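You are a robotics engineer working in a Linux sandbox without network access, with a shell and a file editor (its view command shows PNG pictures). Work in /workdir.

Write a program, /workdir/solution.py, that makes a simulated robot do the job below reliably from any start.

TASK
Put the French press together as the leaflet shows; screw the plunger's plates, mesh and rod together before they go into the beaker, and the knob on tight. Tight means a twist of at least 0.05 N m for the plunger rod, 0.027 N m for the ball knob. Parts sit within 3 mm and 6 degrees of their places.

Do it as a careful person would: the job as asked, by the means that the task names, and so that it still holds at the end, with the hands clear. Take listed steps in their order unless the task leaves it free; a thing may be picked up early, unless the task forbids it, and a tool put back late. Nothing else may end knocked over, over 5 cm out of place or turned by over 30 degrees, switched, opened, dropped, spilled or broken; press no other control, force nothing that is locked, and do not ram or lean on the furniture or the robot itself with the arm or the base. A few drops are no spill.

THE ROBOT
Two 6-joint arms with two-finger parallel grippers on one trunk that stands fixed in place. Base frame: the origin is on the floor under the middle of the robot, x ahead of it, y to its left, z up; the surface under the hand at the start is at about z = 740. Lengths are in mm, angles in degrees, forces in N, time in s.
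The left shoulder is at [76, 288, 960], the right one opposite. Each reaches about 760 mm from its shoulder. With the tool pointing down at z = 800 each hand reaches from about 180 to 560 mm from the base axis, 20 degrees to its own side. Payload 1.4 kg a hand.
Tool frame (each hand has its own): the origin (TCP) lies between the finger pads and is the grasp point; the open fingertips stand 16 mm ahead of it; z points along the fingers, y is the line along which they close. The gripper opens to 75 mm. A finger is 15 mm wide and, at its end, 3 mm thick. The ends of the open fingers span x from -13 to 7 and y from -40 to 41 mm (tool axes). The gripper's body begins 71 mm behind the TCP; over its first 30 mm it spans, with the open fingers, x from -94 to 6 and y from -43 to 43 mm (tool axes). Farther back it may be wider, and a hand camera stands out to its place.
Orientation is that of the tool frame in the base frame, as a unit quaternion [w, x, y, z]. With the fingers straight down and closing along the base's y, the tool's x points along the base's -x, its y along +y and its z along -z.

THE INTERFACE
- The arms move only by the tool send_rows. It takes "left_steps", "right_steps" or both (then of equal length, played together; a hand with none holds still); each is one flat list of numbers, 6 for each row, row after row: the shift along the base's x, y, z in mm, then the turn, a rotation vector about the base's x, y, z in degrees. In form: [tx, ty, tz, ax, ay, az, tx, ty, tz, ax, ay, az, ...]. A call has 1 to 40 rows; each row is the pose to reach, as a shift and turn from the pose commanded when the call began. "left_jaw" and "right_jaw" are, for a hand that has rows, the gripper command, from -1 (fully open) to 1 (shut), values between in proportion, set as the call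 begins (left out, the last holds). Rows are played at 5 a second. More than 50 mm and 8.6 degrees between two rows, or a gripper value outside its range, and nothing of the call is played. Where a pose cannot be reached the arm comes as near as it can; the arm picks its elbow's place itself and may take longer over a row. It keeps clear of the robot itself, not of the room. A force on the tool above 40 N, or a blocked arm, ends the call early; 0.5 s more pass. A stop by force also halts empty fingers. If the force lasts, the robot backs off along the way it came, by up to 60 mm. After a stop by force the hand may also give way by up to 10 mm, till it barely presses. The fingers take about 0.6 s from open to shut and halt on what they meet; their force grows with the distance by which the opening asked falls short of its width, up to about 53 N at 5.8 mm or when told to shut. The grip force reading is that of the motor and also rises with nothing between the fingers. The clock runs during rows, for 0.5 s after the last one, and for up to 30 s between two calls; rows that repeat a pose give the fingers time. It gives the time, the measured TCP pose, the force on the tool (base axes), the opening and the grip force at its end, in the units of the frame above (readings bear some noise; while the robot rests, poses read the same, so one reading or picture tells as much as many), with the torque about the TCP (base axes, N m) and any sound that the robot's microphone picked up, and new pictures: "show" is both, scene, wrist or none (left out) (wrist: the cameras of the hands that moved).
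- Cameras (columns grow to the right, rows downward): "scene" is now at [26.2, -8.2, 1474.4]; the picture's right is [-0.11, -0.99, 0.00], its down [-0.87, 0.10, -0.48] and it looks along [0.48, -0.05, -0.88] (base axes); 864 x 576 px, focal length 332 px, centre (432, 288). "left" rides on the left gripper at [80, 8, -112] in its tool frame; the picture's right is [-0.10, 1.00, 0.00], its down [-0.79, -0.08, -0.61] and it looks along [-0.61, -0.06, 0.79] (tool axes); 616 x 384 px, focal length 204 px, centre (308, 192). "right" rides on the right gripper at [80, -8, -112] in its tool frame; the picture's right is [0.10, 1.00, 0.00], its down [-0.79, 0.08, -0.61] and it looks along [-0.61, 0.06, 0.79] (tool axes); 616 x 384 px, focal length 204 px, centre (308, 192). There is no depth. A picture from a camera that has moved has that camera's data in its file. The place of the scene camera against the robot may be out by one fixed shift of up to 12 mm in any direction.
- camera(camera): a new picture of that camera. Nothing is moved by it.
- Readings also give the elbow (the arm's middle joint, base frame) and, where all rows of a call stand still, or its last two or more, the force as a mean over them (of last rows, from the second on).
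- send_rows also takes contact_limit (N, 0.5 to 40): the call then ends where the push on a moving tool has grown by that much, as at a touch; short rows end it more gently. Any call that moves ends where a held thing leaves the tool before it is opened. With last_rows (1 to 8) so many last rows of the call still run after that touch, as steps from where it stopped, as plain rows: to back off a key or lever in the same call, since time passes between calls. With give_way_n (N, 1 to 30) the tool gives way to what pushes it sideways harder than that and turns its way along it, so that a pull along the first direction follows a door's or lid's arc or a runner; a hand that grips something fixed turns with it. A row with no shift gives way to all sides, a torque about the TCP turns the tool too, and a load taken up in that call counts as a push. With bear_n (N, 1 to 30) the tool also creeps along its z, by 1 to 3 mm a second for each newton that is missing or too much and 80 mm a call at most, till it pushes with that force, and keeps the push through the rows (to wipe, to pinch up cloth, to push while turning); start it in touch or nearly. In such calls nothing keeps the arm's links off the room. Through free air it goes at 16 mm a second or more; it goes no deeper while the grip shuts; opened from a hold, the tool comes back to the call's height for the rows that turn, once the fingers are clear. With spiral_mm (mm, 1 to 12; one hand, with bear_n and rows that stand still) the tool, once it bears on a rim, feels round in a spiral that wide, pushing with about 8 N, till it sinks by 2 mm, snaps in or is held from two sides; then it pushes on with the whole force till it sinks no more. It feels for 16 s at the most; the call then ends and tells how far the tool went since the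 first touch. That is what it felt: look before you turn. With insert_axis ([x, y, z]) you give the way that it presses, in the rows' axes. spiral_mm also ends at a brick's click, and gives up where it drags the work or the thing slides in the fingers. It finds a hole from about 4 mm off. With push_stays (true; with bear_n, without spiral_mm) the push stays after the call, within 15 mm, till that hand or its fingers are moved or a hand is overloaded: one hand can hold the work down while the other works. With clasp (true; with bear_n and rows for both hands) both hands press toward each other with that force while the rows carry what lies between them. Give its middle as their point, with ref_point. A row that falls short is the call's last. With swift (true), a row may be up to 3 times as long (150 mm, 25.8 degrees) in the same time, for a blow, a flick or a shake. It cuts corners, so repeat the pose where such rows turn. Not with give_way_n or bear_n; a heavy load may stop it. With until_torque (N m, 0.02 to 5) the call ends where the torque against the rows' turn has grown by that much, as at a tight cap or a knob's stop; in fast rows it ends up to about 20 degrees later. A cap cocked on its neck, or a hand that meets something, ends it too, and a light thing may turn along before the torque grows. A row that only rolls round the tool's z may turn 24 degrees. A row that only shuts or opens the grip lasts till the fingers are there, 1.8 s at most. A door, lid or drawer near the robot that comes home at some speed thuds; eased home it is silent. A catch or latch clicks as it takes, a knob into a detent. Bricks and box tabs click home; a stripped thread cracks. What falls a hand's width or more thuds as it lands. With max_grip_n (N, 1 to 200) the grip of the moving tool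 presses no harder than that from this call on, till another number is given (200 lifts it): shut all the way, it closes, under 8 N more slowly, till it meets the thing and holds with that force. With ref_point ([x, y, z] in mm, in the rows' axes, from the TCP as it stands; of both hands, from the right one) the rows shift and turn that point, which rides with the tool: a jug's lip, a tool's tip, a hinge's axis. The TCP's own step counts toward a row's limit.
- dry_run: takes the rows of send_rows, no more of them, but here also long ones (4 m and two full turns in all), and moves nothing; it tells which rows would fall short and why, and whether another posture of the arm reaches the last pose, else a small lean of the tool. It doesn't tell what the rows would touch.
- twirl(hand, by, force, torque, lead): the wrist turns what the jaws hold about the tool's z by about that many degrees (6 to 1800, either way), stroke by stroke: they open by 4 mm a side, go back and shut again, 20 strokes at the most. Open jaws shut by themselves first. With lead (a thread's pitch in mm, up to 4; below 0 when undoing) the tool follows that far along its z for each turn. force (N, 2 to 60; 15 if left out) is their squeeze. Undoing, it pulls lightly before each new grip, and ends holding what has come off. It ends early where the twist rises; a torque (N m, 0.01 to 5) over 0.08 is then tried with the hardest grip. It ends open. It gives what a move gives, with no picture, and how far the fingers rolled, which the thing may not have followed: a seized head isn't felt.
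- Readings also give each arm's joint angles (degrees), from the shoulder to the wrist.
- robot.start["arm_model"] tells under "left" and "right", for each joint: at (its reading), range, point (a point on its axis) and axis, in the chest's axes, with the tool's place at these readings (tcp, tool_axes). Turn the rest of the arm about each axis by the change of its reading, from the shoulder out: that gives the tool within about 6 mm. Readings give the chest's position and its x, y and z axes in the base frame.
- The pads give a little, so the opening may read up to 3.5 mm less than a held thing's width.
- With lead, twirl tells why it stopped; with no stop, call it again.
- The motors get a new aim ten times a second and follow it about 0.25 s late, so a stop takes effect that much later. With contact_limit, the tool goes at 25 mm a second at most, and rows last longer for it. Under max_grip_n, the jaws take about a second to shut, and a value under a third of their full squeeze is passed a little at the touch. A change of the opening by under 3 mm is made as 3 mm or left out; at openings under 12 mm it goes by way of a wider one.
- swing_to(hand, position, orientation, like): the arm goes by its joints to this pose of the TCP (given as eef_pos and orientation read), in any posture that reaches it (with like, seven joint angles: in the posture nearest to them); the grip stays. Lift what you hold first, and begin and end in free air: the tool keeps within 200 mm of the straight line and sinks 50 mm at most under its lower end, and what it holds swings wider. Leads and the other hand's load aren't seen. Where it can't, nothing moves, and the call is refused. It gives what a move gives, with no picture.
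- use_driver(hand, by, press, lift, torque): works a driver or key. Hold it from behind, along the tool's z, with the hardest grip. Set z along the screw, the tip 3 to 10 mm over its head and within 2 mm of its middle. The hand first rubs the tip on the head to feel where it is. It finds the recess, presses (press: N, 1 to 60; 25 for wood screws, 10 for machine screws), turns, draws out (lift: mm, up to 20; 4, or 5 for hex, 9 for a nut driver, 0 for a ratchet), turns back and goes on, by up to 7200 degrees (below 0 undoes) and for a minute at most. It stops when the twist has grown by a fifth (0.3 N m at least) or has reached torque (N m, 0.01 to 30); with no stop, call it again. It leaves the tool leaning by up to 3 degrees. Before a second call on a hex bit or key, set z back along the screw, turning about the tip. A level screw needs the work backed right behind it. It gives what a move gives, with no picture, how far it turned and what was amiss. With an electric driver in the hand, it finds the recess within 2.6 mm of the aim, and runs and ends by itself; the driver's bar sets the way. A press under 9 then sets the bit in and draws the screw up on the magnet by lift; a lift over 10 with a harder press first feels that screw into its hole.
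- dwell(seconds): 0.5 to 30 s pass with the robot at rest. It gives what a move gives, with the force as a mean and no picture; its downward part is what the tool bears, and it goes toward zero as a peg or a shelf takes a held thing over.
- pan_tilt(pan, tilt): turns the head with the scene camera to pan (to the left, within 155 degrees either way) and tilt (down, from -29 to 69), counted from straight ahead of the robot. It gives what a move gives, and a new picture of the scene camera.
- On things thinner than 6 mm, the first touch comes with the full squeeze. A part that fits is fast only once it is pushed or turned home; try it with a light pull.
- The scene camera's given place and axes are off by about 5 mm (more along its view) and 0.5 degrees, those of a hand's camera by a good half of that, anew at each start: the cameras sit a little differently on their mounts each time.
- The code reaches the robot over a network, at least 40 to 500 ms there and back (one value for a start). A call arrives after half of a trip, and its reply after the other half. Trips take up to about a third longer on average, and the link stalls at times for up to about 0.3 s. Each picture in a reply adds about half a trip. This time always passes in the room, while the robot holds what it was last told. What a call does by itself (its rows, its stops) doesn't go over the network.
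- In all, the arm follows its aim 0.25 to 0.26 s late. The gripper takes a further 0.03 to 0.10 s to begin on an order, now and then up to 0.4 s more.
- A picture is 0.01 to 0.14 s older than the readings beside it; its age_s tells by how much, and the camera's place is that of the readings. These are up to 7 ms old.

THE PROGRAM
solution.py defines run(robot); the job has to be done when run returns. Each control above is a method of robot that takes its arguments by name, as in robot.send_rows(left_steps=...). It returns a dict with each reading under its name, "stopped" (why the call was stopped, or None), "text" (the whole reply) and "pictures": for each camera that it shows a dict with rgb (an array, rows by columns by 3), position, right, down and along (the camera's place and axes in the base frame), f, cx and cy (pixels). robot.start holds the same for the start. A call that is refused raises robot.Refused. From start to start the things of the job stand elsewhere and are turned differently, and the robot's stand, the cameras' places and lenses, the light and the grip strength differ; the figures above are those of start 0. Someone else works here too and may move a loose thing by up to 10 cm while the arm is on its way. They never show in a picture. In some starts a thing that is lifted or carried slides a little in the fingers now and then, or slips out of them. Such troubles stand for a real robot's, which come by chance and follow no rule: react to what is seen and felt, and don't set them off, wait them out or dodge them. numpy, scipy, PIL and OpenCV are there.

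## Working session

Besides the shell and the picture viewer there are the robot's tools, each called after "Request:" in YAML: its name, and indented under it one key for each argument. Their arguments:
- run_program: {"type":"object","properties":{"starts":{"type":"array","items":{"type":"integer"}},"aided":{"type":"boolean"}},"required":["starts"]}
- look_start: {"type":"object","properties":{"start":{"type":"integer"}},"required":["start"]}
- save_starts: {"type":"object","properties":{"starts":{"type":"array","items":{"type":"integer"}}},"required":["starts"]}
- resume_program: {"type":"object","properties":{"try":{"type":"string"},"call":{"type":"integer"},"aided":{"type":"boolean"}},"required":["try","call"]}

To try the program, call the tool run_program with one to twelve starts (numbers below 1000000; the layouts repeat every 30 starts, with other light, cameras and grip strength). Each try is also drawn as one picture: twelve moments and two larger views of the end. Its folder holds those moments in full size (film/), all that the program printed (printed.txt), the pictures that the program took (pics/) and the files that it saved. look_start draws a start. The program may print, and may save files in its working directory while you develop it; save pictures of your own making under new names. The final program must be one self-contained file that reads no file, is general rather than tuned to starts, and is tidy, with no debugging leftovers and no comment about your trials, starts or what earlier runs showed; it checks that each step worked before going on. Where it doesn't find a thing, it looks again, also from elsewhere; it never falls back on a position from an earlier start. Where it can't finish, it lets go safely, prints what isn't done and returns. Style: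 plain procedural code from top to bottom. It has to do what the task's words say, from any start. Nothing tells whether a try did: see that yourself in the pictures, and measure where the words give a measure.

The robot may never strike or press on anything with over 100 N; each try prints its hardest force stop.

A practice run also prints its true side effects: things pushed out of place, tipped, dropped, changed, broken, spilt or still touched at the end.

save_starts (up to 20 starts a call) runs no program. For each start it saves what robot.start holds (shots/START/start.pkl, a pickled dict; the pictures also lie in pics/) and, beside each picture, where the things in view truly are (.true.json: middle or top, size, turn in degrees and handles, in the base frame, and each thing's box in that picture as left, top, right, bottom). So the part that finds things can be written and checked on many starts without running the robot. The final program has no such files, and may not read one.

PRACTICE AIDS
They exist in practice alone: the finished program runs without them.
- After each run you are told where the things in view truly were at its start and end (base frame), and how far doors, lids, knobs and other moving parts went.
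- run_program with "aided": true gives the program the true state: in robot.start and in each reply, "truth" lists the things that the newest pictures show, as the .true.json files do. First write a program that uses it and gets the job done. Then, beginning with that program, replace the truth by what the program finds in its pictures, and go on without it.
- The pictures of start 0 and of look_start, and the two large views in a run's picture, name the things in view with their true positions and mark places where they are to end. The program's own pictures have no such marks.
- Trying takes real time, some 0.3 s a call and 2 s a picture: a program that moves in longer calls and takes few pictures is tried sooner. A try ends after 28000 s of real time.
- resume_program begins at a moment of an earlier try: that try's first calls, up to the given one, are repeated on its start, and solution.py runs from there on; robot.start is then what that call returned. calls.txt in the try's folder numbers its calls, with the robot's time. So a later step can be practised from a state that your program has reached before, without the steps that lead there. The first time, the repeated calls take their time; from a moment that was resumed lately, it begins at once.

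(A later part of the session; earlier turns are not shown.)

```bash
cd /workdir; cat src/80_job.py src/90_run.py
```

```text
# ---------------------------------------------------------------- the job

def new_job(robot):
    parts = [new_part("frame", FRAME, 0.28, 89, 5, 5.5, 200, aside=32.4), new_part("beaker", BEAKER, 0.25, 104, 4, 60, 25, slack=30),
             new_part("bottom plate", PLATE, 0.52, 5, 10, 50, 30), new_part("mesh", MESH, 0.48, 1, 6.5, 51.5, 30, perch=12),
             new_part("spring plate", SPRING, 0.46, 3, 6, 52, 30, perch=12), new_part("rod", ROD_IN_SOCKET, 0.39, 125, 0, 6, 200, slack=30),
             new_part("collar", COLLAR, 0.28, 21, 10.5, 59.5, 25), new_part("lid", LID, 0.44, 12, 7.5, 59.5, 200),
             new_part("knob", KNOB, 0.38, 12.3, 6, 27.3, 200)]
    return dict(parts=parts, robot=robot, left=new_arm(robot, "left"), right=new_arm(robot, "right"), **{part["name"]: part for part in parts})


def survey(job):
    """Calibrate both arms and find the trays and all parts."""
    park(job["left"])
    park(job["right"])
    for pan, tilt in [(0, 55), (12, 48), (-12, 62), (0, 40)]:
        scene = job["scene"] = scene_view(job["robot"], pan, tilt)
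        job["trays"] = [find_tray(scene, blue) for blue in (0, 1)]
        if all(tray is not None for tray in job["trays"]):
            break
    else:
        raise Mishap("the two trays are not to be seen")
    for side, names in [("left", ["bottom plate", "spring plate", "rod", "mesh"]), ("right", ["lid", "collar", "knob", "beaker"])]:
        arm = job[side]
        job["trays"], views = calibrate(arm, job["trays"])
        centre = job["trays"][side == "left"][:3, 3]
        for name in names:
            if not find(job, job[name], views[:4], centre, 100):
                look_for(job, arm, job[name], centre, 130)
        if side == "left":
            park(arm)
    look_for(job, job["right"], job["frame"], (job["trays"][0] + job["trays"][1])[:3, 3] / 2, 140)
    job["place"] = work_place(job, job["frame"], [job["left"], job["right"]])
    for arm in (job["right"], job["left"]):
        for radius in (455, 300):
            touch_table(arm, free_places(job, 35, 30, 255), radius, job["place"], apart_from(job))
        fit_arm(arm, job["trays"])
        if arm is job["right"]:
            park(arm)


def free_places(job, from_edge, from_trays, from_robot):
    """The places on the table that keep these distances from its edge, from the trays and from the robot."""
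    places, colours, seen = table_map(job["scene"], TABLE)
    _, labels = cv2.connectedComponents((~seen | (colours.mean(2) < 0.5)).astype(np.uint8))
    floor = np.isin(labels, labels[0][labels[0] > 0])
    free = 2 * cv2.distanceTransform(np.pad(~floor, 1).astype(np.uint8), cv2.DIST_L2, 5)[1:-1, 1:-1] > from_edge
    for tray in job["trays"]:
        free &= np.linalg.norm(np.maximum(np.abs(carry(inverse(tray), places)[..., :2]) - 100, 0), axis=2) > from_trays
    return places[free & (places[..., 0] > from_robot)]


def work_place(job, part, arms):
    """The free place on the table for a part that is nearest to the shoulders of these arms."""
    places = free_places(job, 80, 58, 300)
    distances = np.max([np.linalg.norm((places - arm["shoulder"])[:, :2], axis=1) - 17 * arm["sign"] for arm in arms], axis=0)
    for other in apart_from(job, part):
        gaps = np.linalg.norm((places - spot(other, 0))[:, :2], axis=1) - other["shape"]["radius"]
        distances += 20 * np.maximum(95 - gaps, 0)
    return places[distances.argmin()]


def fetch_frame(job):
    """Stand the frame where both hands can work above it."""
    frame, place = job["frame"], job["place"]
    arm, other = sorted((job["left"], job["right"]), key=lambda arm: (arm["load"] is None, length(spot(frame, 0) - arm["shoulder"])))
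    if arm["load"] is None and length((place - spot(frame, 0))[:2]) < 25:
        return
    clear_away(other)
    side = 1 if frame["pose"][:3, 0] @ level(bearing(arm, spot(frame, 0)) + 90) < 0 else -1
    take(job, arm, frame, place + UP * 40, side)
    if not put_down(job, arm, place):
        look_for(job, arm, frame, place, 60)


def seat_beaker(job):
    arm, beaker, frame = job["right"], job["beaker"], job["frame"]
    clear_away(job["left"])
    take(job, arm, beaker, spot(frame, 115))
    yaw = bring(job, arm, 0, frame, 98, 10)
    thread_on(arm, 0, frame, 98, 5, 10, yaw, 5.5)
    set_home(arm, 0, frame, 10, 12)
    leave_in(arm, frame, 10, 50)
    frame["shape"] = FRAME_WITH_BEAKER


def stack_disc(job, disc, guide, mouth, seat):
    """Put the mesh or the spring plate on the bottom plate's stud, which ends mouth above the foot of guide."""
    arm = job["left"]
    clear_away(job["right"])
    take(job, arm, disc, spot(guide, mouth + 25))
    yaw = bring(job, arm, 0, guide, mouth, seat)
    thread_on(arm, 0, guide, mouth, 5.5, 9.5, yaw, 3)
    leave_on(arm, guide, seat, 50)


def stack_mesh(job):
    stack_disc(job, job["mesh"], job["bottom plate"], 30, 10)


def stack_spring_plate(job):
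    stack_disc(job, job["spring plate"], job["mesh"], 20, 2)


def set_rod(job):
    take(job, job["left"], job["rod"], spot(job["spring plate"], 60))
    stand_on_thread(job, job["left"], job["spring plate"], 18, 6)


def screw_rod(job):
    """Run the rod down, then tighten it by its nut, with the hand leaning so that the shaft passes the palm."""
    arm, rod, spring = job["left"], job["rod"], job["spring plate"]
    by_nut = planned_hold(dict(rod, grip=25), -48)
    get_round(job, arm, rod)
    for turns in (6.4, 7.3, 8.4, 10):
        run_down(arm, rod, spring, 6, turns, 200, 3)
        by_shaft, yaws = wrist_sweep(arm, rod)
        yaw = bearing(arm, spot(rod, 0)) + 112
        wind_to(arm, rod, by_shaft, yaws[0], opening=44)
        see_standing(move(arm, holding(by_nut, yaw, spot(rod, 100)), look=True), spring, 16)
        see_standing(move(arm, holding(by_nut, yaw, spot(rod, 25)), step=10, look=True), spring, 8)
        tight = all([tighten(arm, rod, spring, by_nut, yaw, 14, force, torque) for force, torque in [(15, 0.09), (18, 0.12), (18, 0.13)]])
        move(arm, holding(by_nut, yaw, spot(rod, 100)), holding(by_shaft, yaws[0], spot(rod, 0)), step=12)
        if tight:
            wind_to(arm, rod, by_shaft, yaws[4])
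            see_standing(raise_hand(arm, 55, look=True), spring, 16)
            rod.update(shape=PLUNGER, pose=spring["pose"] @ pose(UP * 6), grip=115)
            return
    raise Mishap("the rod doesn't get tight")


def sink_plunger(job):
    arm, rod, frame = job["left"], job["rod"], job["frame"]
    take(job, arm, rod, spot(frame, 195))
    yaw = bring(job, arm, -18, frame, 135, 31)
    thread_on(arm, -18, frame, 135, 17, 24, yaw, 4.5)
    set_home(arm, -18, frame, 13, 10)
    leave_in(arm, frame, 31, 62)


def seat_collar(job):
    arm, collar, frame = job["right"], job["collar"], job["frame"]
    clear_away(job["left"])
    take(job, arm, collar, spot(frame, 200))
    yaw = bring(job, arm, 0, frame, 186, 118.5)
    move(arm, holding(collar["in_hand"], yaw, spot(frame, 145)), step=10)
    thread_on(arm, 0, frame, 135, 5, 10, yaw, 5.5)
    set_home(arm, 0, frame, 118.5, 4)
    leave_on(arm, frame, 118.5, 72)


def seat_lid(job):
    arm, lid, collar = job["right"], job["lid"], job["collar"]
    take(job, arm, lid, spot(collar, 82))
    yaw = bring(job, arm, 0, collar, 67.5, 18)
    thread_on(arm, 0, collar, 67.5, 6, 12, yaw, 4)
    set_home(arm, 0, collar, 18, 8)
    leave_on(arm, collar, 18, 62)


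def set_knob(job):
    take(job, job["right"], job["knob"], spot(job["lid"], 64))
    stand_on_thread(job, job["right"], job["lid"], 49.5, 3.5)


def screw_knob(job):
    arm, knob, lid = job["right"], job["knob"], job["lid"]
    get_round(job, arm, knob)
    for turns in (6.9, 8, 9, 10):
        run_down(arm, knob, lid, 40, turns, 15, 5)
        hold, yaws = wrist_sweep(arm, knob)
        tight = [tighten(arm, knob, lid, hold, yaws[4] + 14, knob["width"], force, torque) for force, torque in [(15, 0.09), (20, 0.1), (20, 0.04)]]
        if tight[-1]:
            view = raise_hand(arm, 35, look=True)
            if see_standing(view, lid, 8) and sits(view, knob, lid, 40):
                return
            raise Mishap("the knob doesn't sit on the rod")
    raise Mishap("the knob doesn't get tight")


STEPS = [(survey, "finding the parts"), (fetch_frame, "standing the frame within reach"), (seat_beaker, "the beaker in the frame"),
         (stack_mesh, "the mesh on the bottom plate"), (stack_spring_plate, "the spring plate on the mesh"),
         (set_rod, "the rod on the stud"), (screw_rod, "screwing the rod tight"), (sink_plunger, "the plunger in the beaker"),
         (seat_collar, "the collar in the beaker"), (seat_lid, "the lid on the collar"), (set_knob, "the knob on the rod"),
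         (screw_knob, "screwing the knob tight")]


def got_home(job, margin, arm, part, guide, seat, outlook):
    """Look whether a part that has left the hand sits in its place, and note it if so."""
    if sits(travel(arm, outlook, apart_from(job, part), rest=2, look=True), part, guide, seat, margin):
        join(part, guide, seat)
    return part["stack"] is guide["stack"]


def recover(job):
    """After a mishap: take the hands back out of the work, and look for what has left them. Tells whether that is in its place."""
    for arm in (job["left"], job["right"]):
        load, errand = arm["load"], job["errand"]
        send(arm, [arm["aim"]] * 3)
        if load and grips(arm, load["width"]):
            while arm["way_back"]:
                move(arm, arm["way_back"].pop(), step=6)
            continue
        arm["load"], hand = None, tool_pose(arm)
        set_fingers(arm, 75)
        if errand and errand["arm"] is arm and got_home(job, 0.17 if load else 0, **errand):
            return True
        if load:
            place = carry(hand, load["in_hand"][:3, 3])
            place += np.clip(spot(load, 0) - place, -40, 40)  # it fell somewhere on the way here
            put_at(load, pose([*place[:2], TABLE + foot_height(load)]))
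            look_for(job, arm, load, spot(load, 0), 115)
        clear_away(arm)
    return False


def finish(job):
    """Stand what the hands hold on the table, and take them clear."""
    for arm in (job["left"], job["right"]):
        if arm["load"]:
            put_down(job, arm, work_place(job, arm["load"], [arm]))
        clear_away(arm)


def succeeds(job, action):
    try:
        return action(job) is not False
    except (Mishap, job["robot"].Refused) as trouble:
        print(trouble)
        return False


def run(robot):
    job = new_job(robot)
    for number, (step, _) in enumerate(STEPS):
        for _ in range(4):
            job["errand"] = None
            if succeeds(job, step) or succeeds(job, recover):
                break
        else:
            succeeds(job, finish)
            print("Not done:", "; ".join(words for _, words in STEPS[number:]))
            return
    succeeds(job, finish)
    print("The French press is together.")
```

```bash
cd /workdir; cat /tmp/ask.py; cat tools/hooks.py | head -120; cat tools/T; ls runs | tail -30
```

```text
exec(open('/workdir/tools/lib.py').read())
import re,io,zlib
SHP={'frame':FRAME,'fb':FRAME_WITH_BEAKER,'beaker':BEAKER,'bottom plate':PLATE,'mesh':MESH,'spring plate':SPRING,'rod':ROD,'sock':ROD_IN_SOCKET,'plunger':PLUNGER,'collar':COLLAR,'lid':LID,'knob':KNOB}
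def jobat(D,call):
    class U(pickle.Unpickler):
        def persistent_load(s,i): return SHP.get(i)
    return U(io.BytesIO(zlib.decompress(D['snap'][call]))).load()[0]
if __name__=='__main__':
  import inspect
  src=open('/workdir/src/65_finding.py').read()
  exec(src.replace('    if best is not None:\n        put_at(part, best)','    global SC; SC=best_score\n    if best is not None:\n        put_at(part, best)'))
  for run in sorted(glob.glob('/workdir/runs/0[34]*/log.txt')):
    if not re.search(sys.argv[1],run): continue
    L=[l for l in open(run) if re.search(r'find (lid|collar) True',l)]
    D=load(os.path.dirname(run)+'/dev.pkl')
    for l in L:
        call=int(l[1:].split()[0]); name=l.split('find ')[1].split()[0]; ids=eval(re.search(r'True (\[[\d, ]*\])',l).group(1))
        if ids[0]<14: continue
        job=jobat(D,call); part=job[name]; views=[getview(D,i) for i in ids]; c=spot(part,0)
        find(job,part,views,c,20); s1=SC
        find_askew(job,part,views,c,15); s2=SC
        print(run.split('/')[-2],name,len(ids),'up %.2f askew %.2f'%(s1,s2),spot(part,0),'lean %.0f'%lean(part['pose'][:3,2]),'|',l.split('|')[1].strip())

# ================= DEV HOOKS =================
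import pickle as _pk, time as _time, traceback as _tb, base64 as _b64, zlib as _zl, sys as _sys
np.set_printoptions(precision=1,suppress=True,linewidth=220)
_LOG=open('log.txt','w'); _D=dict(T={},views=[],calls=0,t=0,last={},snap={}); _JOB={}
_NAMES={'frame':'copper frame','beaker':'glass beaker','mesh':'mesh disc','rod':'plunger rod','collar':'strainer collar','lid':'copper lid','knob':'ball knob'}
_SHAPES={'frame':FRAME,'fb':FRAME_WITH_BEAKER,'beaker':BEAKER,'bottom plate':PLATE,'mesh':MESH,'spring plate':SPRING,'rod':ROD,'sock':ROD_IN_SOCKET,'plunger':PLUNGER,'collar':COLLAR,'lid':LID,'knob':KNOB}
def log(*a): print(f"[{_D['calls']} {_D['t']:.0f}]",*[np.round(x,2) if isinstance(x,(float,np.floating)) else x for x in a],file=_LOG,flush=True)
class _P(_pk.Pickler):
    def persistent_id(s,o):
        if isinstance(o,_Wrap): return 'robot'
        if isinstance(o,dict):
            for n,sh in _SHAPES.items():
                if o is sh: return n
            if 'field' in o: return 'view'
def _snap():
    import io
    if _JOB:
        b=io.BytesIO(); _P(b).dump((_JOB['job'],_D['T'])); _D['snap'][_D['calls']]=_zl.compress(b.getvalue())
def restore(robot):
    import io
    class U(_pk.Unpickler):
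        def persistent_load(s,i): return robot if i=='robot' else _SHAPES.get(i)
    job,T=U(io.BytesIO(_zl.decompress(_b64.b64decode(STATE)))).load(); _D['T']={**T,**_D['T']}; _JOB['job']=job; _D['calls']=STATE_CALL
    return job
class _Wrap:
    def __init__(s,r): s._r=r; s.start=r.start; s.Refused=r.Refused; s._t(r.start)
    def _t(s,r):
        for t in r.get('truth') or []: _D['T'][t['name']]=t
        if 't' in r: _D['t']=r['t']; _D['last']=r
    def __getattr__(s,n):
        def f(**k):
            _snap(); r=getattr(s._r,n)(**k); _D['calls']+=1; s._t(r)
            ex=[l for l in r['text'].split('\n') if not l.startswith(('t:','left_','right_','chest','head pan','taken'))and 'joints allow' not in l]
            if ex or r.get('stopped'): log('   >>',n,r.get('stopped'),ex)
            return r
        return f
def truth(n):
    t=_D['T'].get(_NAMES.get(n,n))
    if not t: return ''
    c=np.array([*t['centre'][:2],t['foot_top_z'][0]],float)
    if n=='frame': c-=21*level(t['yaw'])
    return f"{c[0]:.0f} {c[1]:.0f} {c[2]:.0f} t{t.get('tilt')} y{t.get('yaw'):.0f}"
_hand_view=hand_view
def hand_view(arm,picture):
    v=_hand_view(arm,picture); v['id']=len(_D['views'])
    _D['views'].append(dict(picture={k:x for k,x in picture.items() if k!='rgb'},file='v%d.png'%v['id'],side=arm['side'],camera=v['camera'],tool=v['tool'],opening=v['opening'],joints=v['joints'],call=_D['calls'],T=dict(_D['T']),fits=[],open=_zl.compress(np.packbits(v['open'])),fingers={k:_zl.compress(np.packbits(m)) for k,m in v['fingers'].items()}))
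    cv2.imwrite('v%d.png'%v['id'],np.asarray(picture['rgb'])[...,::-1],[cv2.IMWRITE_PNG_COMPRESSION,1])
    return v
_calibrate=calibrate
def calibrate(arm,trays):
    trays,views=_calibrate(arm,trays)
    for v in views: _D['views'][v['id']].update(camera=v['camera'],tool=v['tool'])
    log('cal',arm['side'],arm['offsets'],arm['mount'][:3,3],len(views)); return trays,views
_run=run
def run(robot):
    t0=_time.time()
    try: _run(_Wrap(robot))
    except Exception: log(_tb.format_exc()); print(_tb.format_exc()[-200:])
    finally:
        log('real',_time.time()-t0,'cpu',_time.process_time()); _D.pop('last'); _pk.dump(_D,open('dev.pkl','wb'))
_fit=fit; _FITS=[]
def fit(*a,**k): r=_fit(*a,**k); _FITS.append(r); return r
_locate=locate
def locate(*a,**k): r=_locate(*a,**k); _FITS.append(r); return r
def _seen(fn,held):
    def f(view,part,*a,**k):
        _FITS.clear(); ok=fn(view,part,*a,**k); fr,m,n=max([f for f in _FITS if f[0] is part['pose'] or np.allclose(f[0],part['pose'])] or _FITS,key=lambda f:f[1])
        if 'id' in view: _D['views'][view['id']]['fits'].append((_NAMES.get(part['name'],part['name']),fr.copy(),held,m,n,bool(ok)))
        log('  v%s'%view.get('id'),'held' if held else 'stand',part['name'],fr[:3,3],'m',m,n,'' if ok else 'NO!',*(('in',part['in_hand'][:3,3],part['in_hand'][:2,2]*57.3,'lean',round(lean(fr[:3,2]),1),'op',view['opening']) if held else ('y',round(heading(fr[:2,0])),'dz',round(_fit(view,part['shape'],fr,[20,20,5,.05,.05,5],covering(part,*a[1:]))[0][2,3]-fr[2,3],1))),'|',truth(part['name']))
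        return ok
    return f
see_standing=_seen(see_standing,False); see_held=_seen(see_held,True)
_see_slide=see_slide
def see_slide(view,part,*a):
    b=part['in_hand']; _see_slide(view,part,*a)
    if part['in_hand'] is not b: log('  v%s SLIDE'%view.get('id'),part['name'],b[:3,3],part['in_hand'][:3,3],part['in_hand'][:2,2]*57.3)
_find=find
def find(job,part,views,*a,**k):
    _JOB['job']=job; ok=_find(job,part,views,*a,**k); log('find',part['name'],bool(ok),round(ok,2),[v['id'] for v in views],part['pose'][:3,3] if ok else '','|',truth(part['name'])); return ok
_send=send
def send(arm,*g,**k):
    r=_send(arm,*g,**k)
    if _D.get('verbose'): log('      mv',tool_pose(arm)[:3,3],'lag',(aim_pose(arm)-tool_pose(arm))[:3,3],'F',arm['force'],'op',arm['opening'],_D['last'][arm['side']+'_grasp_force'])
    return r
def _logged(name):
    fn=globals()[name]
    def f(*a,**k):
        try: r=fn(*a,**k)
        except Exception as e:
            if 'parts' in a[0] and len(a)==1: log('!!!',name,repr(e),_tb.format_exc().split('\n')[-7:-2] if not isinstance(e,Mishap) else '')
            raise
        if name=='best_stance': log(name,'pitch',round(lean(-r[0][:3,2])),'twist',round(r[1]-bearing(a[0],a[2])))
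        elif name=='fit_arm': log(name,a[0]['offsets'],a[0]['stand'][:3,3],[t[:2,3] for t in r],[round(carry(true_chain(a[0],j)[0],FINGERTIP)[2],1) for j in a[0]['touches']])
        elif name=='touch_table': log(name,carry(true_chain(a[0],a[0]['touches'][-1])[0],FINGERTIP))
        else: log(name.upper() if 'parts' in a[0] and len(a)==1 else name,*[x['name'] for x in a if isinstance(x,dict) and 'name' in x],'' if r is None or isinstance(r,dict) else r,rels() if name in ('grip_at','tighten','screw_rod','screw_knob') else '')
        return r
    globals()[name]=f
def rels():
    T=_D['T']; y=lambda n:T.get(n,{}).get('yaw',0)
    return f"r-b {wrapped(y('plunger rod')-y('bottom plate')):.0f} k-r {wrapped(y('ball knob')-y('plunger rod')):.0f} | {truth('rod')} | {truth('knob')}"
for _n in ['set_upright','feel_down','take','best_stance','thread_on','let_go','grip_at','tighten','fit_arm','touch_table','sits','set_home','put_down','recover']+[s.__name__ for s,_ in STEPS]:
    if _n in globals(): _logged(_n)
STEPS=[(globals()[s.__name__],w) for s,w in STEPS]
_find_askew=find_askew
def find_askew(job,part,views,*a,**k):
    ok=_find_askew(job,part,views,*a,**k); log('askew',part['name'],ok,[v['id'] for v in views],a,part['pose'][:3,3] if ok else '','lean',lean(part['pose'][:3,2]),heading(part['pose'][:2,2]),'|',truth(part['name'])); return ok
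#!/bin/bash
# tools/T RUN : pecks and tightening per start
for r in /workdir/runs/$1_*; do echo -n "$(basename $r | cut -c10-): "; awk '/ take /{p=substr($4,1,3); n=0} /feel_down/{n++} /thread_on/{if(n>1+(p=="kno"||(p=="rod"&&!rod)))printf "%s:%d ",p,n; if(p=="rod")rod=1; n=0} /!!!/{printf "!%s ",$4} /SLIDE/{printf "S-%s ",substr($5,1,3)} /crack/{printf "CRACK "} /thud/{printf "THUD "} /grip_at rod/{pre=$8} /the torque grew/{s=$0; sub(/.*stopped in row /,"",s); sub(/ .*/,"",s); row="r" s} / tighten rod/{if(!a++)printf "| R %s",pre; printf ">%s%s%s",$9,($7=="True"?"":"F"),row; row=""} /SCREW_ROD/{printf " "} /grip_at knob/{pre=$9} / tighten knob/{if(!b++)printf "| K %s",pre; printf ">%s%s%s",$10,($6=="True"?"":"F"),row; row=""}' $r/log.txt; echo; done
040_start175
040_start176
040_start177
040_start178
041_start166
041_start167
041_start169
041_start171
041_start174
041_start176
042_start166
042_start167
042_start168
042_start170
042_start172
042_start174
042_start175
042_start177
043_start168
043_start179
043_start180
043_start181
043_start182
043_start183
043_start184
043_start185
043_start186
043_start187
043_start188
043_start189
```

```bash
cd /workdir; for r in runs/04[123]_*; do grep -H -E "find (lid|collar)|askew" $r/log.txt | awk -F'[][]' '{print}' | sed 's#runs/##; s#/log.txt##' | awk 'NR>2' | cut -c1-170; done | grep -v "False 0 " | head -90
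```

```text
041_start166:[134 267] find lid False [43, 44]  | 440 -180 740 t21 y-94
041_start166:[135 270] find lid False [43, 44, 45]  | 440 -180 740 t21 y-94
041_start166:[136 274] find lid False [43, 44, 45, 46]  | 440 -180 740 t21 y-94
041_start166:[137 278] find lid True [43, 44, 45, 46, 47] [ 441.  -181.1  744. ] | 440 -180 740 t21 y-94
041_start166:[142 302] find lid False [49, 50]  | 440 -180 740 t21 y-94
041_start166:[143 306] find lid False [49, 50, 51]  | 440 -180 740 t21 y-94
041_start166:[144 311] find lid True [49, 50, 51, 52] [ 438.7 -178.9  744. ] | 440 -180 740 t21 y-94
041_start166:[148 326] find lid False [54, 55]  | 440 -180 740 t21 y-94
041_start166:[149 330] find lid False [54, 55, 56]  | 440 -180 740 t21 y-94
041_start166:[150 336] find lid True [54, 55, 56, 57] [ 438.9 -179.1  744. ] | 440 -180 740 t21 y-94
041_start166:[154 351] find lid False [59, 60]  | 440 -180 740 t21 y-94
041_start166:[155 355] find lid False [59, 60, 61]  | 440 -180 740 t21 y-94
041_start166:[156 360] find lid True [59, 60, 61, 62] [ 440.2 -178.1  744. ] | 440 -180 740 t21 y-94
041_start167:[146 290] find lid True [46, 47] [ 408.9 -245.1  744. ] | 410 -245 743 t5 y-96
041_start167:[181 346] find lid True [60, 61] [ 409.6 -243.7  744. ] | 410 -244 743 t4 y-81
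041_start169:[143 274] find lid False [46, 47]  | 286 -192 740 t0 y-138
041_start169:[144 277] find lid False [46, 47, 48]  | 286 -192 740 t0 y-138
041_start169:[145 283] find lid False [46, 47, 48, 49]  | 286 -192 740 t0 y-138
041_start169:[146 291] find lid True [46, 47, 48, 49, 50] [ 286.4 -192.1  740. ] | 286 -192 740 t0 y-138
041_start169:[181 354] find lid True [63, 64] [ 459.5 -303.5  744. ] | 460 -304 742 t4 y-157
041_start169:[216 408] find collar True [77, 78] [ 503.3 -168.8  740. ] | 506 -168 740 t0 y-130
041_start171:[129 297] find lid False [43, 44]  | 327 -242 730 t56 y-89
041_start171:[130 300] find lid False [43, 44, 45]  | 327 -242 730 t56 y-89
041_start171:[131 303] find lid False [43, 44, 45, 46]  | 327 -242 730 t56 y-89
041_start171:[132 306] find lid False [43, 44, 45, 46, 47]  | 327 -242 730 t56 y-89
041_start171:[133 314] find lid False [43, 44, 45, 46, 47, 48]  | 327 -242 730 t56 y-89
041_start171:[133 314] askew lid True [43, 44, 45, 46, 47, 48] (array([ 337.8, -163.2,  740. ]), 115) [ 335.7 -247.6  766. ] lean 56.54 155.63 | 327 -242 730 t56 y-89
041_start171:[153 385] find lid True [51, 52] [ 359.7 -349.   744. ] | 360 -350 744 t0 y-75
041_start171:[188 452] find lid False [65, 66]  | 326 -248 733 t56 y-35
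041_start171:[189 455] find lid False [65, 66, 67]  | 326 -248 733 t56 y-35
041_start171:[190 457] find lid False [65, 66, 67, 68]  | 326 -248 733 t56 y-35
041_start171:[191 461] find lid False [65, 66, 67, 68, 69]  | 326 -248 733 t56 y-35
041_start171:[192 469] find lid False [65, 66, 67, 68, 69, 70]  | 326 -248 733 t56 y-35
041_start171:[192 469] askew lid True [65, 66, 67, 68, 69, 70] (array([ 335.4, -163.8,  740. ]), 115) [ 337.5 -249.4  763. ] lean 55.65 174.14 | 326 -248 733 t56 y-35
041_start171:[215 544] find lid True [73, 74] [ 360.2 -345.   744. ] | 361 -345 744 t0 y-22
041_start171:[251 612] find collar True [87, 88] [ 403.3 -111.   740. ] | 402 -111 740 t0 y-69
041_start171:[288 684] find lid False [101, 102]  | 324 -255 733 t50 y39
041_start171:[289 687] find lid False [101, 102, 103]  | 324 -255 733 t50 y39
041_start171:[290 690] find lid False [101, 102, 103, 104]  | 324 -255 733 t50 y39
041_start171:[291 693] find lid False [101, 102, 103, 104, 105]  | 324 -255 733 t50 y39
041_start171:[292 703] find lid False [101, 102, 103, 104, 105, 106]  | 324 -255 733 t50 y39
041_start171:[292 703] askew lid True [101, 102, 103, 104, 105, 106] (array([ 336. , -162.1,  740. ]), 115) [ 333.5 -252.6  763. ] lean 50.02 -166.84 | 324 -255 733 t50 y
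041_start171:[315 777] find lid True [109, 110] [ 360.2 -343.6  744. ] | 361 -344 744 t0 y30
041_start174:[143 271] find lid True [46, 47] [ 448.2 -290.1  744. ] | 451 -291 744 t0 y-83
041_start176:[147 275] find lid False [46, 47]  | 388 -276 730 t51 y-65
041_start176:[148 278] find lid False [46, 47, 48]  | 388 -276 730 t51 y-65
041_start176:[149 282] find lid False [46, 47, 48, 49]  | 388 -276 730 t51 y-65
041_start176:[150 289] find lid False [46, 47, 48, 49, 50]  | 388 -276 730 t51 y-65
041_start176:[151 295] find lid False [46, 47, 48, 49, 50, 51]  | 388 -276 730 t51 y-65
041_start176:[151 295] askew lid True [46, 47, 48, 49, 50, 51] (array([ 366. , -193.9,  740. ]), 115) [ 396.1 -268.1  760. ] lean 52.11 -133.22 | 388 -276 730 t51 y-65
041_start176:[176 365] find lid True [54, 55] [ 405.5 -347.6  744. ] | 407 -348 744 t0 y-78
041_start176:[210 416] find lid False [68, 69]  | 454 -222 735 t154 y-17
041_start176:[211 420] find lid False [68, 69, 70]  | 454 -222 735 t154 y-17
041_start176:[212 425] find lid False [68, 69, 70, 71]  | 454 -222 735 t154 y-17
041_start176:[213 430] find lid False [68, 69, 70, 71, 72]  | 454 -222 735 t154 y-17
041_start176:[214 442] find lid False [68, 69, 70, 71, 72, 73]  | 454 -222 735 t154 y-17
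041_start176:[214 442] askew lid True [68, 69, 70, 71, 72, 73] (array([ 362.4, -166.1,  740. ]), 115) [ 449.7 -218.6  757. ] lean 26.32 -98.48 | 454 -222 735 t154 y-17
042_start166:[156 289] find lid True 0.48 [43, 44, 45, 46, 47] [ 436.6 -168.1  744. ] | 438 -168 737 t22 y-110
042_start166:[157 301] find lid True 0.47 [43, 44, 45, 46, 47, 48] [ 436.7 -168.   744. ] | 438 -168 737 t22 y-110
042_start166:[157 301] askew lid True [43, 44, 45, 46, 47, 48] (array([ 457.5, -161.8,  740. ]), 149.5, np.float64(0.5711213459571203)) [ 572.5 -143.1  757. ] lean 34.03 
042_start166:[166 355] find lid True 0.51 [50, 51, 52, 53, 54] [749.9 -10.9 740. ] | 438 -168 737 t22 y-110
042_start166:[167 364] find lid True 0.51 [50, 51, 52, 53, 54, 55] [ 434.5 -167.3  744. ] | 438 -168 737 t22 y-110
042_start166:[167 364] askew lid True [50, 51, 52, 53, 54, 55] (array([ 572.5, -143.1,  757. ]), 149.5, np.float64(0.6063159167766571)) [ 565.3 -143.5  757. ] lean 1.6 7.
042_start167:[129 253] find lid True 0.77 [43, 44] [ 407.9 -248.2  744. ] | 409 -249 743 t5 y-94
042_start167:[166 310] find lid True 0.75 [57, 58] [ 408.2 -243.1  744. ] | 410 -243 743 t4 y-78
042_start167:[200 372] find collar True 0.71 [71, 72] [440.6 -79.3 740. ] | 442 -79 740 t0 y-78
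042_start167:[239 449] find lid True 0.85 [85, 86, 87, 88, 89] [ 236.7 -150.   740. ] | 238 -151 740 t0 y-136
042_start170:[147 288] find lid True 0.79 [46, 47] [ 395.5 -258.4  744. ] | 394 -256 743 t4 y-91
042_start170:[183 347] find lid True 0.53 [60, 61] [ 394.6 -236.9  744. ] | 392 -233 738 t19 y-79
042_start170:[184 350] find lid True 0.53 [60, 61, 62] [ 394.6 -236.9  744. ] | 392 -233 738 t19 y-79
042_start170:[185 355] find lid True 0.54 [60, 61, 62, 63] [ 394.4 -235.   744. ] | 392 -233 738 t19 y-79
042_start170:[186 359] find lid True 0.52 [60, 61, 62, 63, 64] [ 394.1 -235.1  744. ] | 392 -233 738 t19 y-79
042_start170:[187 370] find lid True 0.52 [60, 61, 62, 63, 64, 65] [ 394.1 -235.1  744. ] | 392 -233 738 t19 y-79
042_start170:[187 370] askew lid True [60, 61, 62, 63, 64, 65] (array([ 412.3, -214.3,  740. ]), 149.5, np.float64(0.6202449758847555)) [ 387.3 -234.7  751. ] lean 21.01 
042_start170:[213 444] find lid True 0.87 [68, 69] [ 418.5 -301.8  744. ] | 419 -299 744 t0 y-82
042_start170:[250 505] find collar True 0.77 [82, 83] [430.8 -88.  740. ] | 429 -84 740 t0 y-83
042_start170:[290 591] askew lid True [96, 97, 98, 99, 100, 101] (array([ 402.7, -168.6,  740. ]), 149.5, 0.54) [ 529.5 -222.3  754. ] lean 36.24 160.54 | -327 -307 -9 t9
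042_start170:[315 664] find lid True 0.62 [104, 105] [ 415.8 -300.8  744. ] | -327 -307 -9 t90 y-178
042_start170:[319 677] find lid True 0.61 [107, 108] [ 415.4 -300.9  744. ] | -327 -307 -9 t90 y-178
042_start170:[323 690] find lid True 0.68 [110, 111] [ 415.3 -300.7  744. ] | -327 -307 -9 t90 y-178
042_start170:[327 703] find lid True 0.61 [113, 114] [ 415.9 -296.9  744. ] | -327 -307 -9 t90 y-178
042_start170:[336 724] find lid True 0.64 [116, 117] [ 415.8 -301.3  744. ] | -327 -307 -9 t90 y-178
042_start170:[340 737] find lid True 0.6 [119, 120] [ 415.5 -300.6  744. ] | -327 -307 -9 t90 y-178
042_start170:[341 741] find lid True 0.64 [119, 120, 121] [ 417.7 -297.9  744. ] | -327 -307 -9 t90 y-178
042_start170:[345 755] find lid True 0.62 [123, 124] [ 415.4 -300.9  744. ] | -327 -307 -9 t90 y-178
042_start170:[349 767] find lid True 0.6 [126, 127] [ 415.9 -300.6  744. ] | -327 -307 -9 t90 y-178
042_start172:[140 282] find lid True 0.83 [47, 48] [ 324.7 -365.2  744. ] | 327 -364 744 t0 y-75
042_start172:[178 341] find lid True 0.82 [61, 62] [ 327.3 -366.4  744. ] | 330 -365 744 t0 y-60
042_start172:[214 400] find collar True 0.8 [75, 76] [ 383.2 -216.2  740. ] | 384 -214 740 t0 y-68
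042_start172:[257 480] askew lid True [89, 90, 91, 92, 93, 94] (array([ 326.6, -301.8,  740. ]), 149.5, 0.54) [ 409.4 -306.9  757. ] lean 1.31 14.46 | 336 -330 733 t56 y-
```

```bash
cd /workdir; grep -h -E "find collar True" runs/03[6-9]_*/log.txt runs/04[123]_*/log.txt | head -0;  for r in runs/04[123]_*; do grep -E "find (collar|lid) True" $r/log.txt | head -2 | awk '{printf "%s %s  ",$4,$6}'; echo; done; cat tools/lib.py
```

```text
lid [11,  collar [11,  
lid [11,  collar [11,  
lid [11,  collar [11,  
lid [11,  collar [11,  
lid [11,  collar [11,  
lid [11,  collar [11,  
lid 0.83  collar 0.74  
lid 0.8  collar 0.67  
lid 0.85  collar 0.79  
lid 0.85  collar 0.76  
lid 0.82  collar 0.76  
lid 0.76  collar 0.74  
lid 0.79  collar 0.75  
lid 0.78  collar 0.66  
lid 0.85  collar 0.78  
lid 0.76  collar 0.74  
lid 0.88  collar 0.8  
lid 0.79  collar 0.67  
lid 0.73  collar 0.58  
lid 0.87  collar 0.8  
lid 0.87  collar 0.78  
lid 0.82  collar 0.69  
lid 0.77  collar 0.67  
lid 0.85  collar 0.82  
lid 0.82  collar 0.71  
lid 0.86  collar 0.78  
import glob,pickle,sys,os
for _f in sorted(glob.glob('/workdir/src/*.py')): exec(compile(open(_f).read(),_f,'exec'))
np.set_printoptions(precision=2,suppress=True,linewidth=200)
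SH={'copper frame':FRAME,'glass beaker':BEAKER,'bottom plate':PLATE,'mesh disc':MESH,'spring plate':SPRING,'plunger rod':ROD,'strainer collar':COLLAR,'copper lid':LID,'ball knob':KNOB,'blue tray':TRAY,'teal tray':TRAY}
def tpose(t):
    c=np.array([*t['centre'][:2],t['foot_top_z'][0]],float)
    if t['name']=='copper frame': c-=21*level(t['yaw'])
    return pose(c,rotation(UP*t['yaw']))
def overlay(view,items,k=5,pad=10,size=None):
    "items: (shape,frame,others)"
    P=[]
    for it in items:
        pts,d=edges_of(it[0],it[1],view,it[2] if len(it)>2 else ())
        pl,px,n,seen=edge_lines(view,it[1],pts,d); P.append(px[seen])
    A=np.vstack(P)
    if len(A)==0: return np.zeros((20,20,3),np.uint8)
    lo=np.floor(A.min(0)-pad); hi=A.max(0)+pad
    if size: k=size/max(hi-lo)
    M=np.array([[1/k,0,lo[0]],[0,1/k,lo[1]]])
    im=cv2.warpAffine(view['image'],M,tuple(((hi-lo)*k).astype(int)),flags=cv2.INTER_CUBIC|cv2.WARP_INVERSE_MAP)
    im=np.ascontiguousarray((255*(np.clip(im,0,255)/255)**.7).astype(np.uint8)[...,::-1])
    for px,c in zip(P,[(0,255,0),(0,0,255),(255,0,255),(0,255,255)]*3):
        for p in (px-lo)*k: cv2.circle(im,(int(p[0]*4),int(p[1]*4)),4,c,-1,cv2.LINE_AA,2)
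    return np.ascontiguousarray(im[::-1,::-1])
def sheet(ims,W=1800):
    rows=[[]];w=0
    for i in ims:
        if w+i.shape[1]>W and rows[-1]: rows.append([]);w=0
        rows[-1].append(i);w+=i.shape[1]+2
    R=[np.hstack([cv2.copyMakeBorder(i,0,max(j.shape[0] for j in r)-i.shape[0]+2,0,2,0) for i in r]) for r in rows]
    return np.vstack([cv2.copyMakeBorder(r,0,0,0,max(j.shape[1] for j in R)-r.shape[1],0) for r in R])
def label(im,t): cv2.putText(im,t,(2,12),0,.42,(0,255,255),1,cv2.LINE_AA); return im
def load(run):
    f=glob.glob(f'/workdir/runs/{run}*/dev.pkl')[0] if not run.startswith('/') else run; D=pickle.load(open(f,'rb')); D['dir']=os.path.dirname(f); return D
def getview(D,i):
    import zlib
    e=D['views'][i]
    if 'rgb' not in e['picture']: e['picture']['rgb']=cv2.imread(f"{D['dir']}/{e['file']}")[...,::-1].copy()
    v=view_of(e['picture'],e['camera']); un=lambda m:np.unpackbits(np.frombuffer(zlib.decompress(m),np.uint8) if isinstance(m,bytes) else m).reshape(384,616)>0
    v.update(tool=e['tool'],joints=e['joints'],opening=e['opening'],open=un(e['open']),fingers={k:un(m) for k,m in e['fingers'].items()},T=e['T'])
    return v
_C={}
def refviews(tag,side=None):
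    for (s,i),(t,sd,tool,cam) in pickle.load(open('/workdir/tools/ref010.pkl','rb')).items():
        if t==tag and side in(None,sd):
            if s not in _C: _C[s]=load(f'010_start{s}')
            v=getview(_C[s],i); v['tool']=tool; v['camera']=cam; v['T']=_C[s]['T']; v['s']=s; v['i']=i
            yield v
def crop(view,shape,frame,size=290,pad=8):
    pts,d=edges_of(shape,frame,view); A=project(view,carry(frame,pts)); lo=np.floor(A.min(0)-pad); hi=A.max(0)+pad; k=size/max(hi-lo)
    im=cv2.warpAffine(view['image'],np.array([[1/k,0,lo[0]],[0,1/k,lo[1]]]),tuple(((hi-lo)*k).astype(int)),flags=cv2.INTER_CUBIC|cv2.WARP_INVERSE_MAP)
    return np.ascontiguousarray((255*(np.clip(im,0,255)/255)**.7).astype(np.uint8)[::-1,::-1,::-1])
```

```bash
cd /workdir; for r in runs/043_*; do grep -H -E "find (lid|collar) True|askew|!!!|SET_UP|set_upright" $r/log.txt | sed 's#runs/043_start##; s#/log.txt##' | awk 'NR>2' | sed 's/np.float64//; s/array//' | cut -c1-190; done | head -100
```

```text
168:[520 939] !!! seat_lid Mishap('forced drop') 
168:[528 956] find lid True 0.49 [128, 129, 130, 131] [ 381.7 -278.5  744. ] | 381 -278 737 t30 y-101
168:[530 971] find lid True 0.47 [128, 129, 130, 131, 132, 133] [ 380.6 -275.2  744. ] | 381 -278 737 t30 y-101
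168:[530 971] askew lid True [128, 129, 130, 131, 132, 133] (([ 393.2, -232.7,  740. ]), 149.5, (0.5695796817541122)) [ 377.8 -268.2  757. ] lean 31.79 -90.83 | 381 -278 737 t30 y-101
168:[549 1032] set_upright lid  
168:[552 1041] find lid True 0.86 [136, 137] [ 394.4 -348.5  744. ] | 395 -349 744 t0 y-101
179:[471 881] !!! seat_collar Mishap('forced drop') 
179:[477 891] find collar True 0.75 [124, 125] [436.7 -72.3 740. ] | 437 -72 740 t0 y-68
179:[528 968] !!! seat_lid Mishap('forced drop') 
179:[534 979] find lid True 0.8 [143, 144] [ 444.1 -211.8  744. ] | 445 -211 744 t0 y-76
180:[419 837] !!! seat_lid Mishap('forced drop') 
180:[425 848] find lid True 0.88 [118, 119] [ 363.2 -254.9  744. ] | 364 -254 744 t0 y-76
181:[422 833] !!! seat_collar Mishap('forced drop') 
181:[428 843] find collar True 0.73 [112, 113] [ 417.3 -193.9  740. ] | 417 -193 740 t0 y-83
181:[486 934] !!! seat_lid Mishap('forced drop') 
181:[492 945] find lid True 0.79 [131, 132] [ 329.9 -340.3  744. ] | 333 -342 744 t0 y-91
182:[412 933] !!! seat_collar Mishap('forced drop') 
182:[418 944] find collar True 0.73 [111, 112] [ 445.4 -122.2  740. ] | 443 -121 740 t0 y-73
182:[477 1052] !!! seat_lid Mishap('forced drop') 
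182:[483 1064] find lid True 0.7 [130, 131] [ 395.8 -325.7  744. ] | 395 -324 744 t0 y-77
183:[448 878] !!! seat_lid Mishap('forced drop') 
183:[454 888] find lid True 0.53 [118, 119] [ 362.5 -167.4  744. ] | 360 -167 735 t22 y-46
183:[455 892] find lid True 0.53 [118, 119, 120] [ 363.4 -164.5  744. ] | 360 -167 735 t22 y-46
183:[456 897] find lid True 0.56 [118, 119, 120, 121] [ 360.3 -165.5  744. ] | 360 -167 735 t22 y-46
183:[457 903] find lid True 0.55 [118, 119, 120, 121, 122] [ 360.3 -165.5  744. ] | 360 -167 735 t22 y-46
183:[458 913] find lid True 0.53 [118, 119, 120, 121, 122, 123] [ 360.4 -165.4  744. ] | 360 -167 735 t22 y-46
183:[458 913] askew lid True [118, 119, 120, 121, 122, 123] (([ 384. , -174.3,  740. ]), 149.5, (0.6271463890870412)) [ 353.6 -163.9  748. ] lean 25.35 -14.27 | 360 -167 735 t22 y-46
183:[482 979] set_upright lid  
183:[485 987] find lid True 0.9 [126, 127] [ 390.1 -291.6  744. ] | 392 -290 744 t0 y-50
184:[414 969] !!! seat_lid Mishap('forced drop') 
184:[420 981] find lid True 0.88 [115, 116] [ 459.4 -202.7  744. ] | 460 -204 743 t4 y-79
185:[455 952] !!! seat_lid Mishap('forced drop') 
185:[461 963] find lid True 0.59 [118, 119] [ 288.3 -199.8  740. ] | 289 -202 740 t180 y-125
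185:[462 967] find lid True 0.62 [118, 119, 120] [ 287.7 -198.5  740. ] | 289 -202 740 t180 y-125
185:[500 1037] !!! seat_lid Mishap('the right arm was stopped: stopped in row 4 (right hand): the force on the tool passed its limit at 40 N (the readings are from after the stop); the comma
185:[613 1236] find lid True 0.48 [154, 155, 156, 157, 158] [292.1 -32.2 876.5] | 295 -29 878 t178 y-96
185:[614 1254] find lid True 0.48 [154, 155, 156, 157, 158, 159] [292.1 -32.2 876.5] | 295 -29 878 t178 y-96
185:[614 1254] askew lid False [154, 155, 156, 157, 158, 159] (([294.8, -28.8, 876.5]), 149.5, (0.5836649924516678))  lean 0.0 -43.91 | 295 -29 878 t178 y-96
185:[758 1683] !!! screw_knob Mishap("the lid isn't seen under the hand") 
185:[778 1722] !!! screw_knob Mishap("the lid isn't seen under the hand") 
185:[789 1744] !!! screw_knob Mishap("the lid isn't seen under the hand") 
185:[807 1778] !!! screw_knob Mishap("the lid isn't seen under the hand") 
186:[407 896] !!! seat_collar Mishap('forced drop') 
186:[413 907] find collar True 0.41 [109, 110] [ 447.9 -131.   740. ] | 450 -135 736 t20 y-83
186:[414 911] find collar True 0.39 [109, 110, 111] [ 450.1 -130.2  740. ] | 450 -135 736 t20 y-83
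186:[415 917] find collar True 0.41 [109, 110, 111, 112] [ 447.9 -127.9  740. ] | 450 -135 736 t20 y-83
186:[416 924] find collar True 0.42 [109, 110, 111, 112, 113] [ 448.7 -128.7  740. ] | 450 -135 736 t20 y-83
186:[417 941] find collar True 0.4 [109, 110, 111, 112, 113, 114] [ 448.7 -128.7  740. ] | 450 -135 736 t20 y-83
186:[417 941] askew collar True [109, 110, 111, 112, 113, 114] (([ 460.3, -147.4,  740. ]), 149.5, (0.5022876520951589)) [ 452.1 -135.5  742. ] lean 19.69 89.63 | 450 -135 736 t20 y-83
186:[436 1007] set_upright collar  
186:[439 1016] find collar True 0.73 [117, 118] [ 503.6 -214.5  744. ] | 505 -216 744 t0 y-82
186:[476 1089] !!! seat_lid Mishap('forced drop') 
186:[482 1101] find lid True 0.78 [133, 134] [ 392.6 -273.5  744. ] | 395 -276 744 t0 y-94
187:[456 946] !!! seat_collar Mishap('forced drop') 
187:[462 957] find collar True 0.78 [117, 118] [ 440.  -218.4  740. ] | 440 -218 740 t0 y-97
187:[520 1054] !!! seat_lid Mishap('forced drop') 
187:[526 1065] find lid True 0.84 [136, 137] [ 351.7 -335.6  744. ] | 352 -336 744 t0 y-94
188:[619 1192] !!! seat_lid Mishap('forced drop') 
188:[625 1204] find lid True 0.8 [155, 156] [ 317.5 -258.4  740. ] | 316 -259 740 t180 y-116
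188:[694 1360] find lid True 0.46 [177, 178, 179, 180, 181, 182] [327.2 -31.  876.5] | 331 -26 878 t178 y-80
188:[694 1360] askew lid False [177, 178, 179, 180, 181, 182] (([332.1, -25.1, 876.5]), 149.5, (0.5571427951256435))  lean 0.0 -81.07 | 331 -26 878 t178 y-80
188:[701 1429] askew lid False [184, 185, 186, 187, 188, 189] (([327.2, -31. , 876.5]), 149.5, 0.54)  lean 0.0 -81.07 | 331 -26 878 t178 y-80
188:[701 1429] !!! set_knob Mishap('the lid is not to be seen') 
188:[711 1500] askew lid False [191, 192, 193, 194, 195, 196] (([327.2, -31. , 876.5]), 149.5, 0.54)  lean 0.0 -81.07 | 331 -26 878 t178 y-80
188:[711 1500] !!! set_knob Mishap('the lid is not to be seen') 
189:[425 834] !!! seat_collar Mishap('forced drop') 
189:[435 881] find collar True 0.32 [113, 114, 115, 116, 117, 118] [ 441.4 -203.3  740. ] | 446 -200 727 t75 y-63
189:[435 881] askew collar True [113, 114, 115, 116, 117, 118] (([ 431.8, -191. ,  740. ]), 149.5, (0.4156645745038986)) [ 513.7 -344.1  742. ] lean 52.45 -32.27 | 446 -200 727 t75 y-63
189:[438 918] set_upright collar  
189:[444 961] find collar True 0.43 [120, 121, 122, 123, 124] [ 707.3 -212.8  740. ] | 446 -200 727 t75 y-63
189:[445 975] find collar True 0.42 [120, 121, 122, 123, 124, 125] [ 707.3 -212.8  740. ] | 446 -200 727 t75 y-63
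189:[445 975] askew collar False [120, 121, 122, 123, 124, 125] (([ 513.7, -344.1,  742. ]), 149.5, (0.516254605614502))  lean 0.0 -154.39 | 446 -200 727 t75 y-63
189:[446 1009] !!! seat_collar Mishap('the right arm was stopped: stopped in row 17 (right hand): the force on the tool passed its limit at 40 N (the readings are from after the stop); the c
189:[452 1024] !!! seat_collar Mishap('the right arm was stopped: stopped in row 21 (right hand): the force on the tool passed its limit at 40 N (the readings are from after the stop); the c
189:[469 1063] find collar True 0.43 [130, 131] [ 769.3 -209.2  740. ] | 446 -200 727 t75 y-63
189:[470 1069] find collar True 0.43 [130, 131, 132] [ 769.3 -209.2  740. ] | 446 -200 727 t75 y-63
189:[471 1076] find collar True 0.42 [130, 131, 132, 133] [ 769.3 -209.2  740. ] | 446 -200 727 t75 y-63
189:[472 1086] find collar True 0.4 [130, 131, 132, 133, 134] [ 767.9 -204.1  740. ] | 446 -200 727 t75 y-63
189:[473 1099] find collar True 0.41 [130, 131, 132, 133, 134, 135] [ 768.9 -201.9  740. ] | 446 -200 727 t75 y-63
189:[473 1099] askew collar True [130, 131, 132, 133, 134, 135] (([ 721.2, -206.1,  740. ]), 149.5, (0.506646599372228)) [ 787.1 -156.6  778. ] lean 35.47 8.02 | 446 -200 727 t75 y-63
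189:[473 1099] !!! seat_collar Mishap("the right hand doesn't reach [ 799. -155.  835.]") 
```

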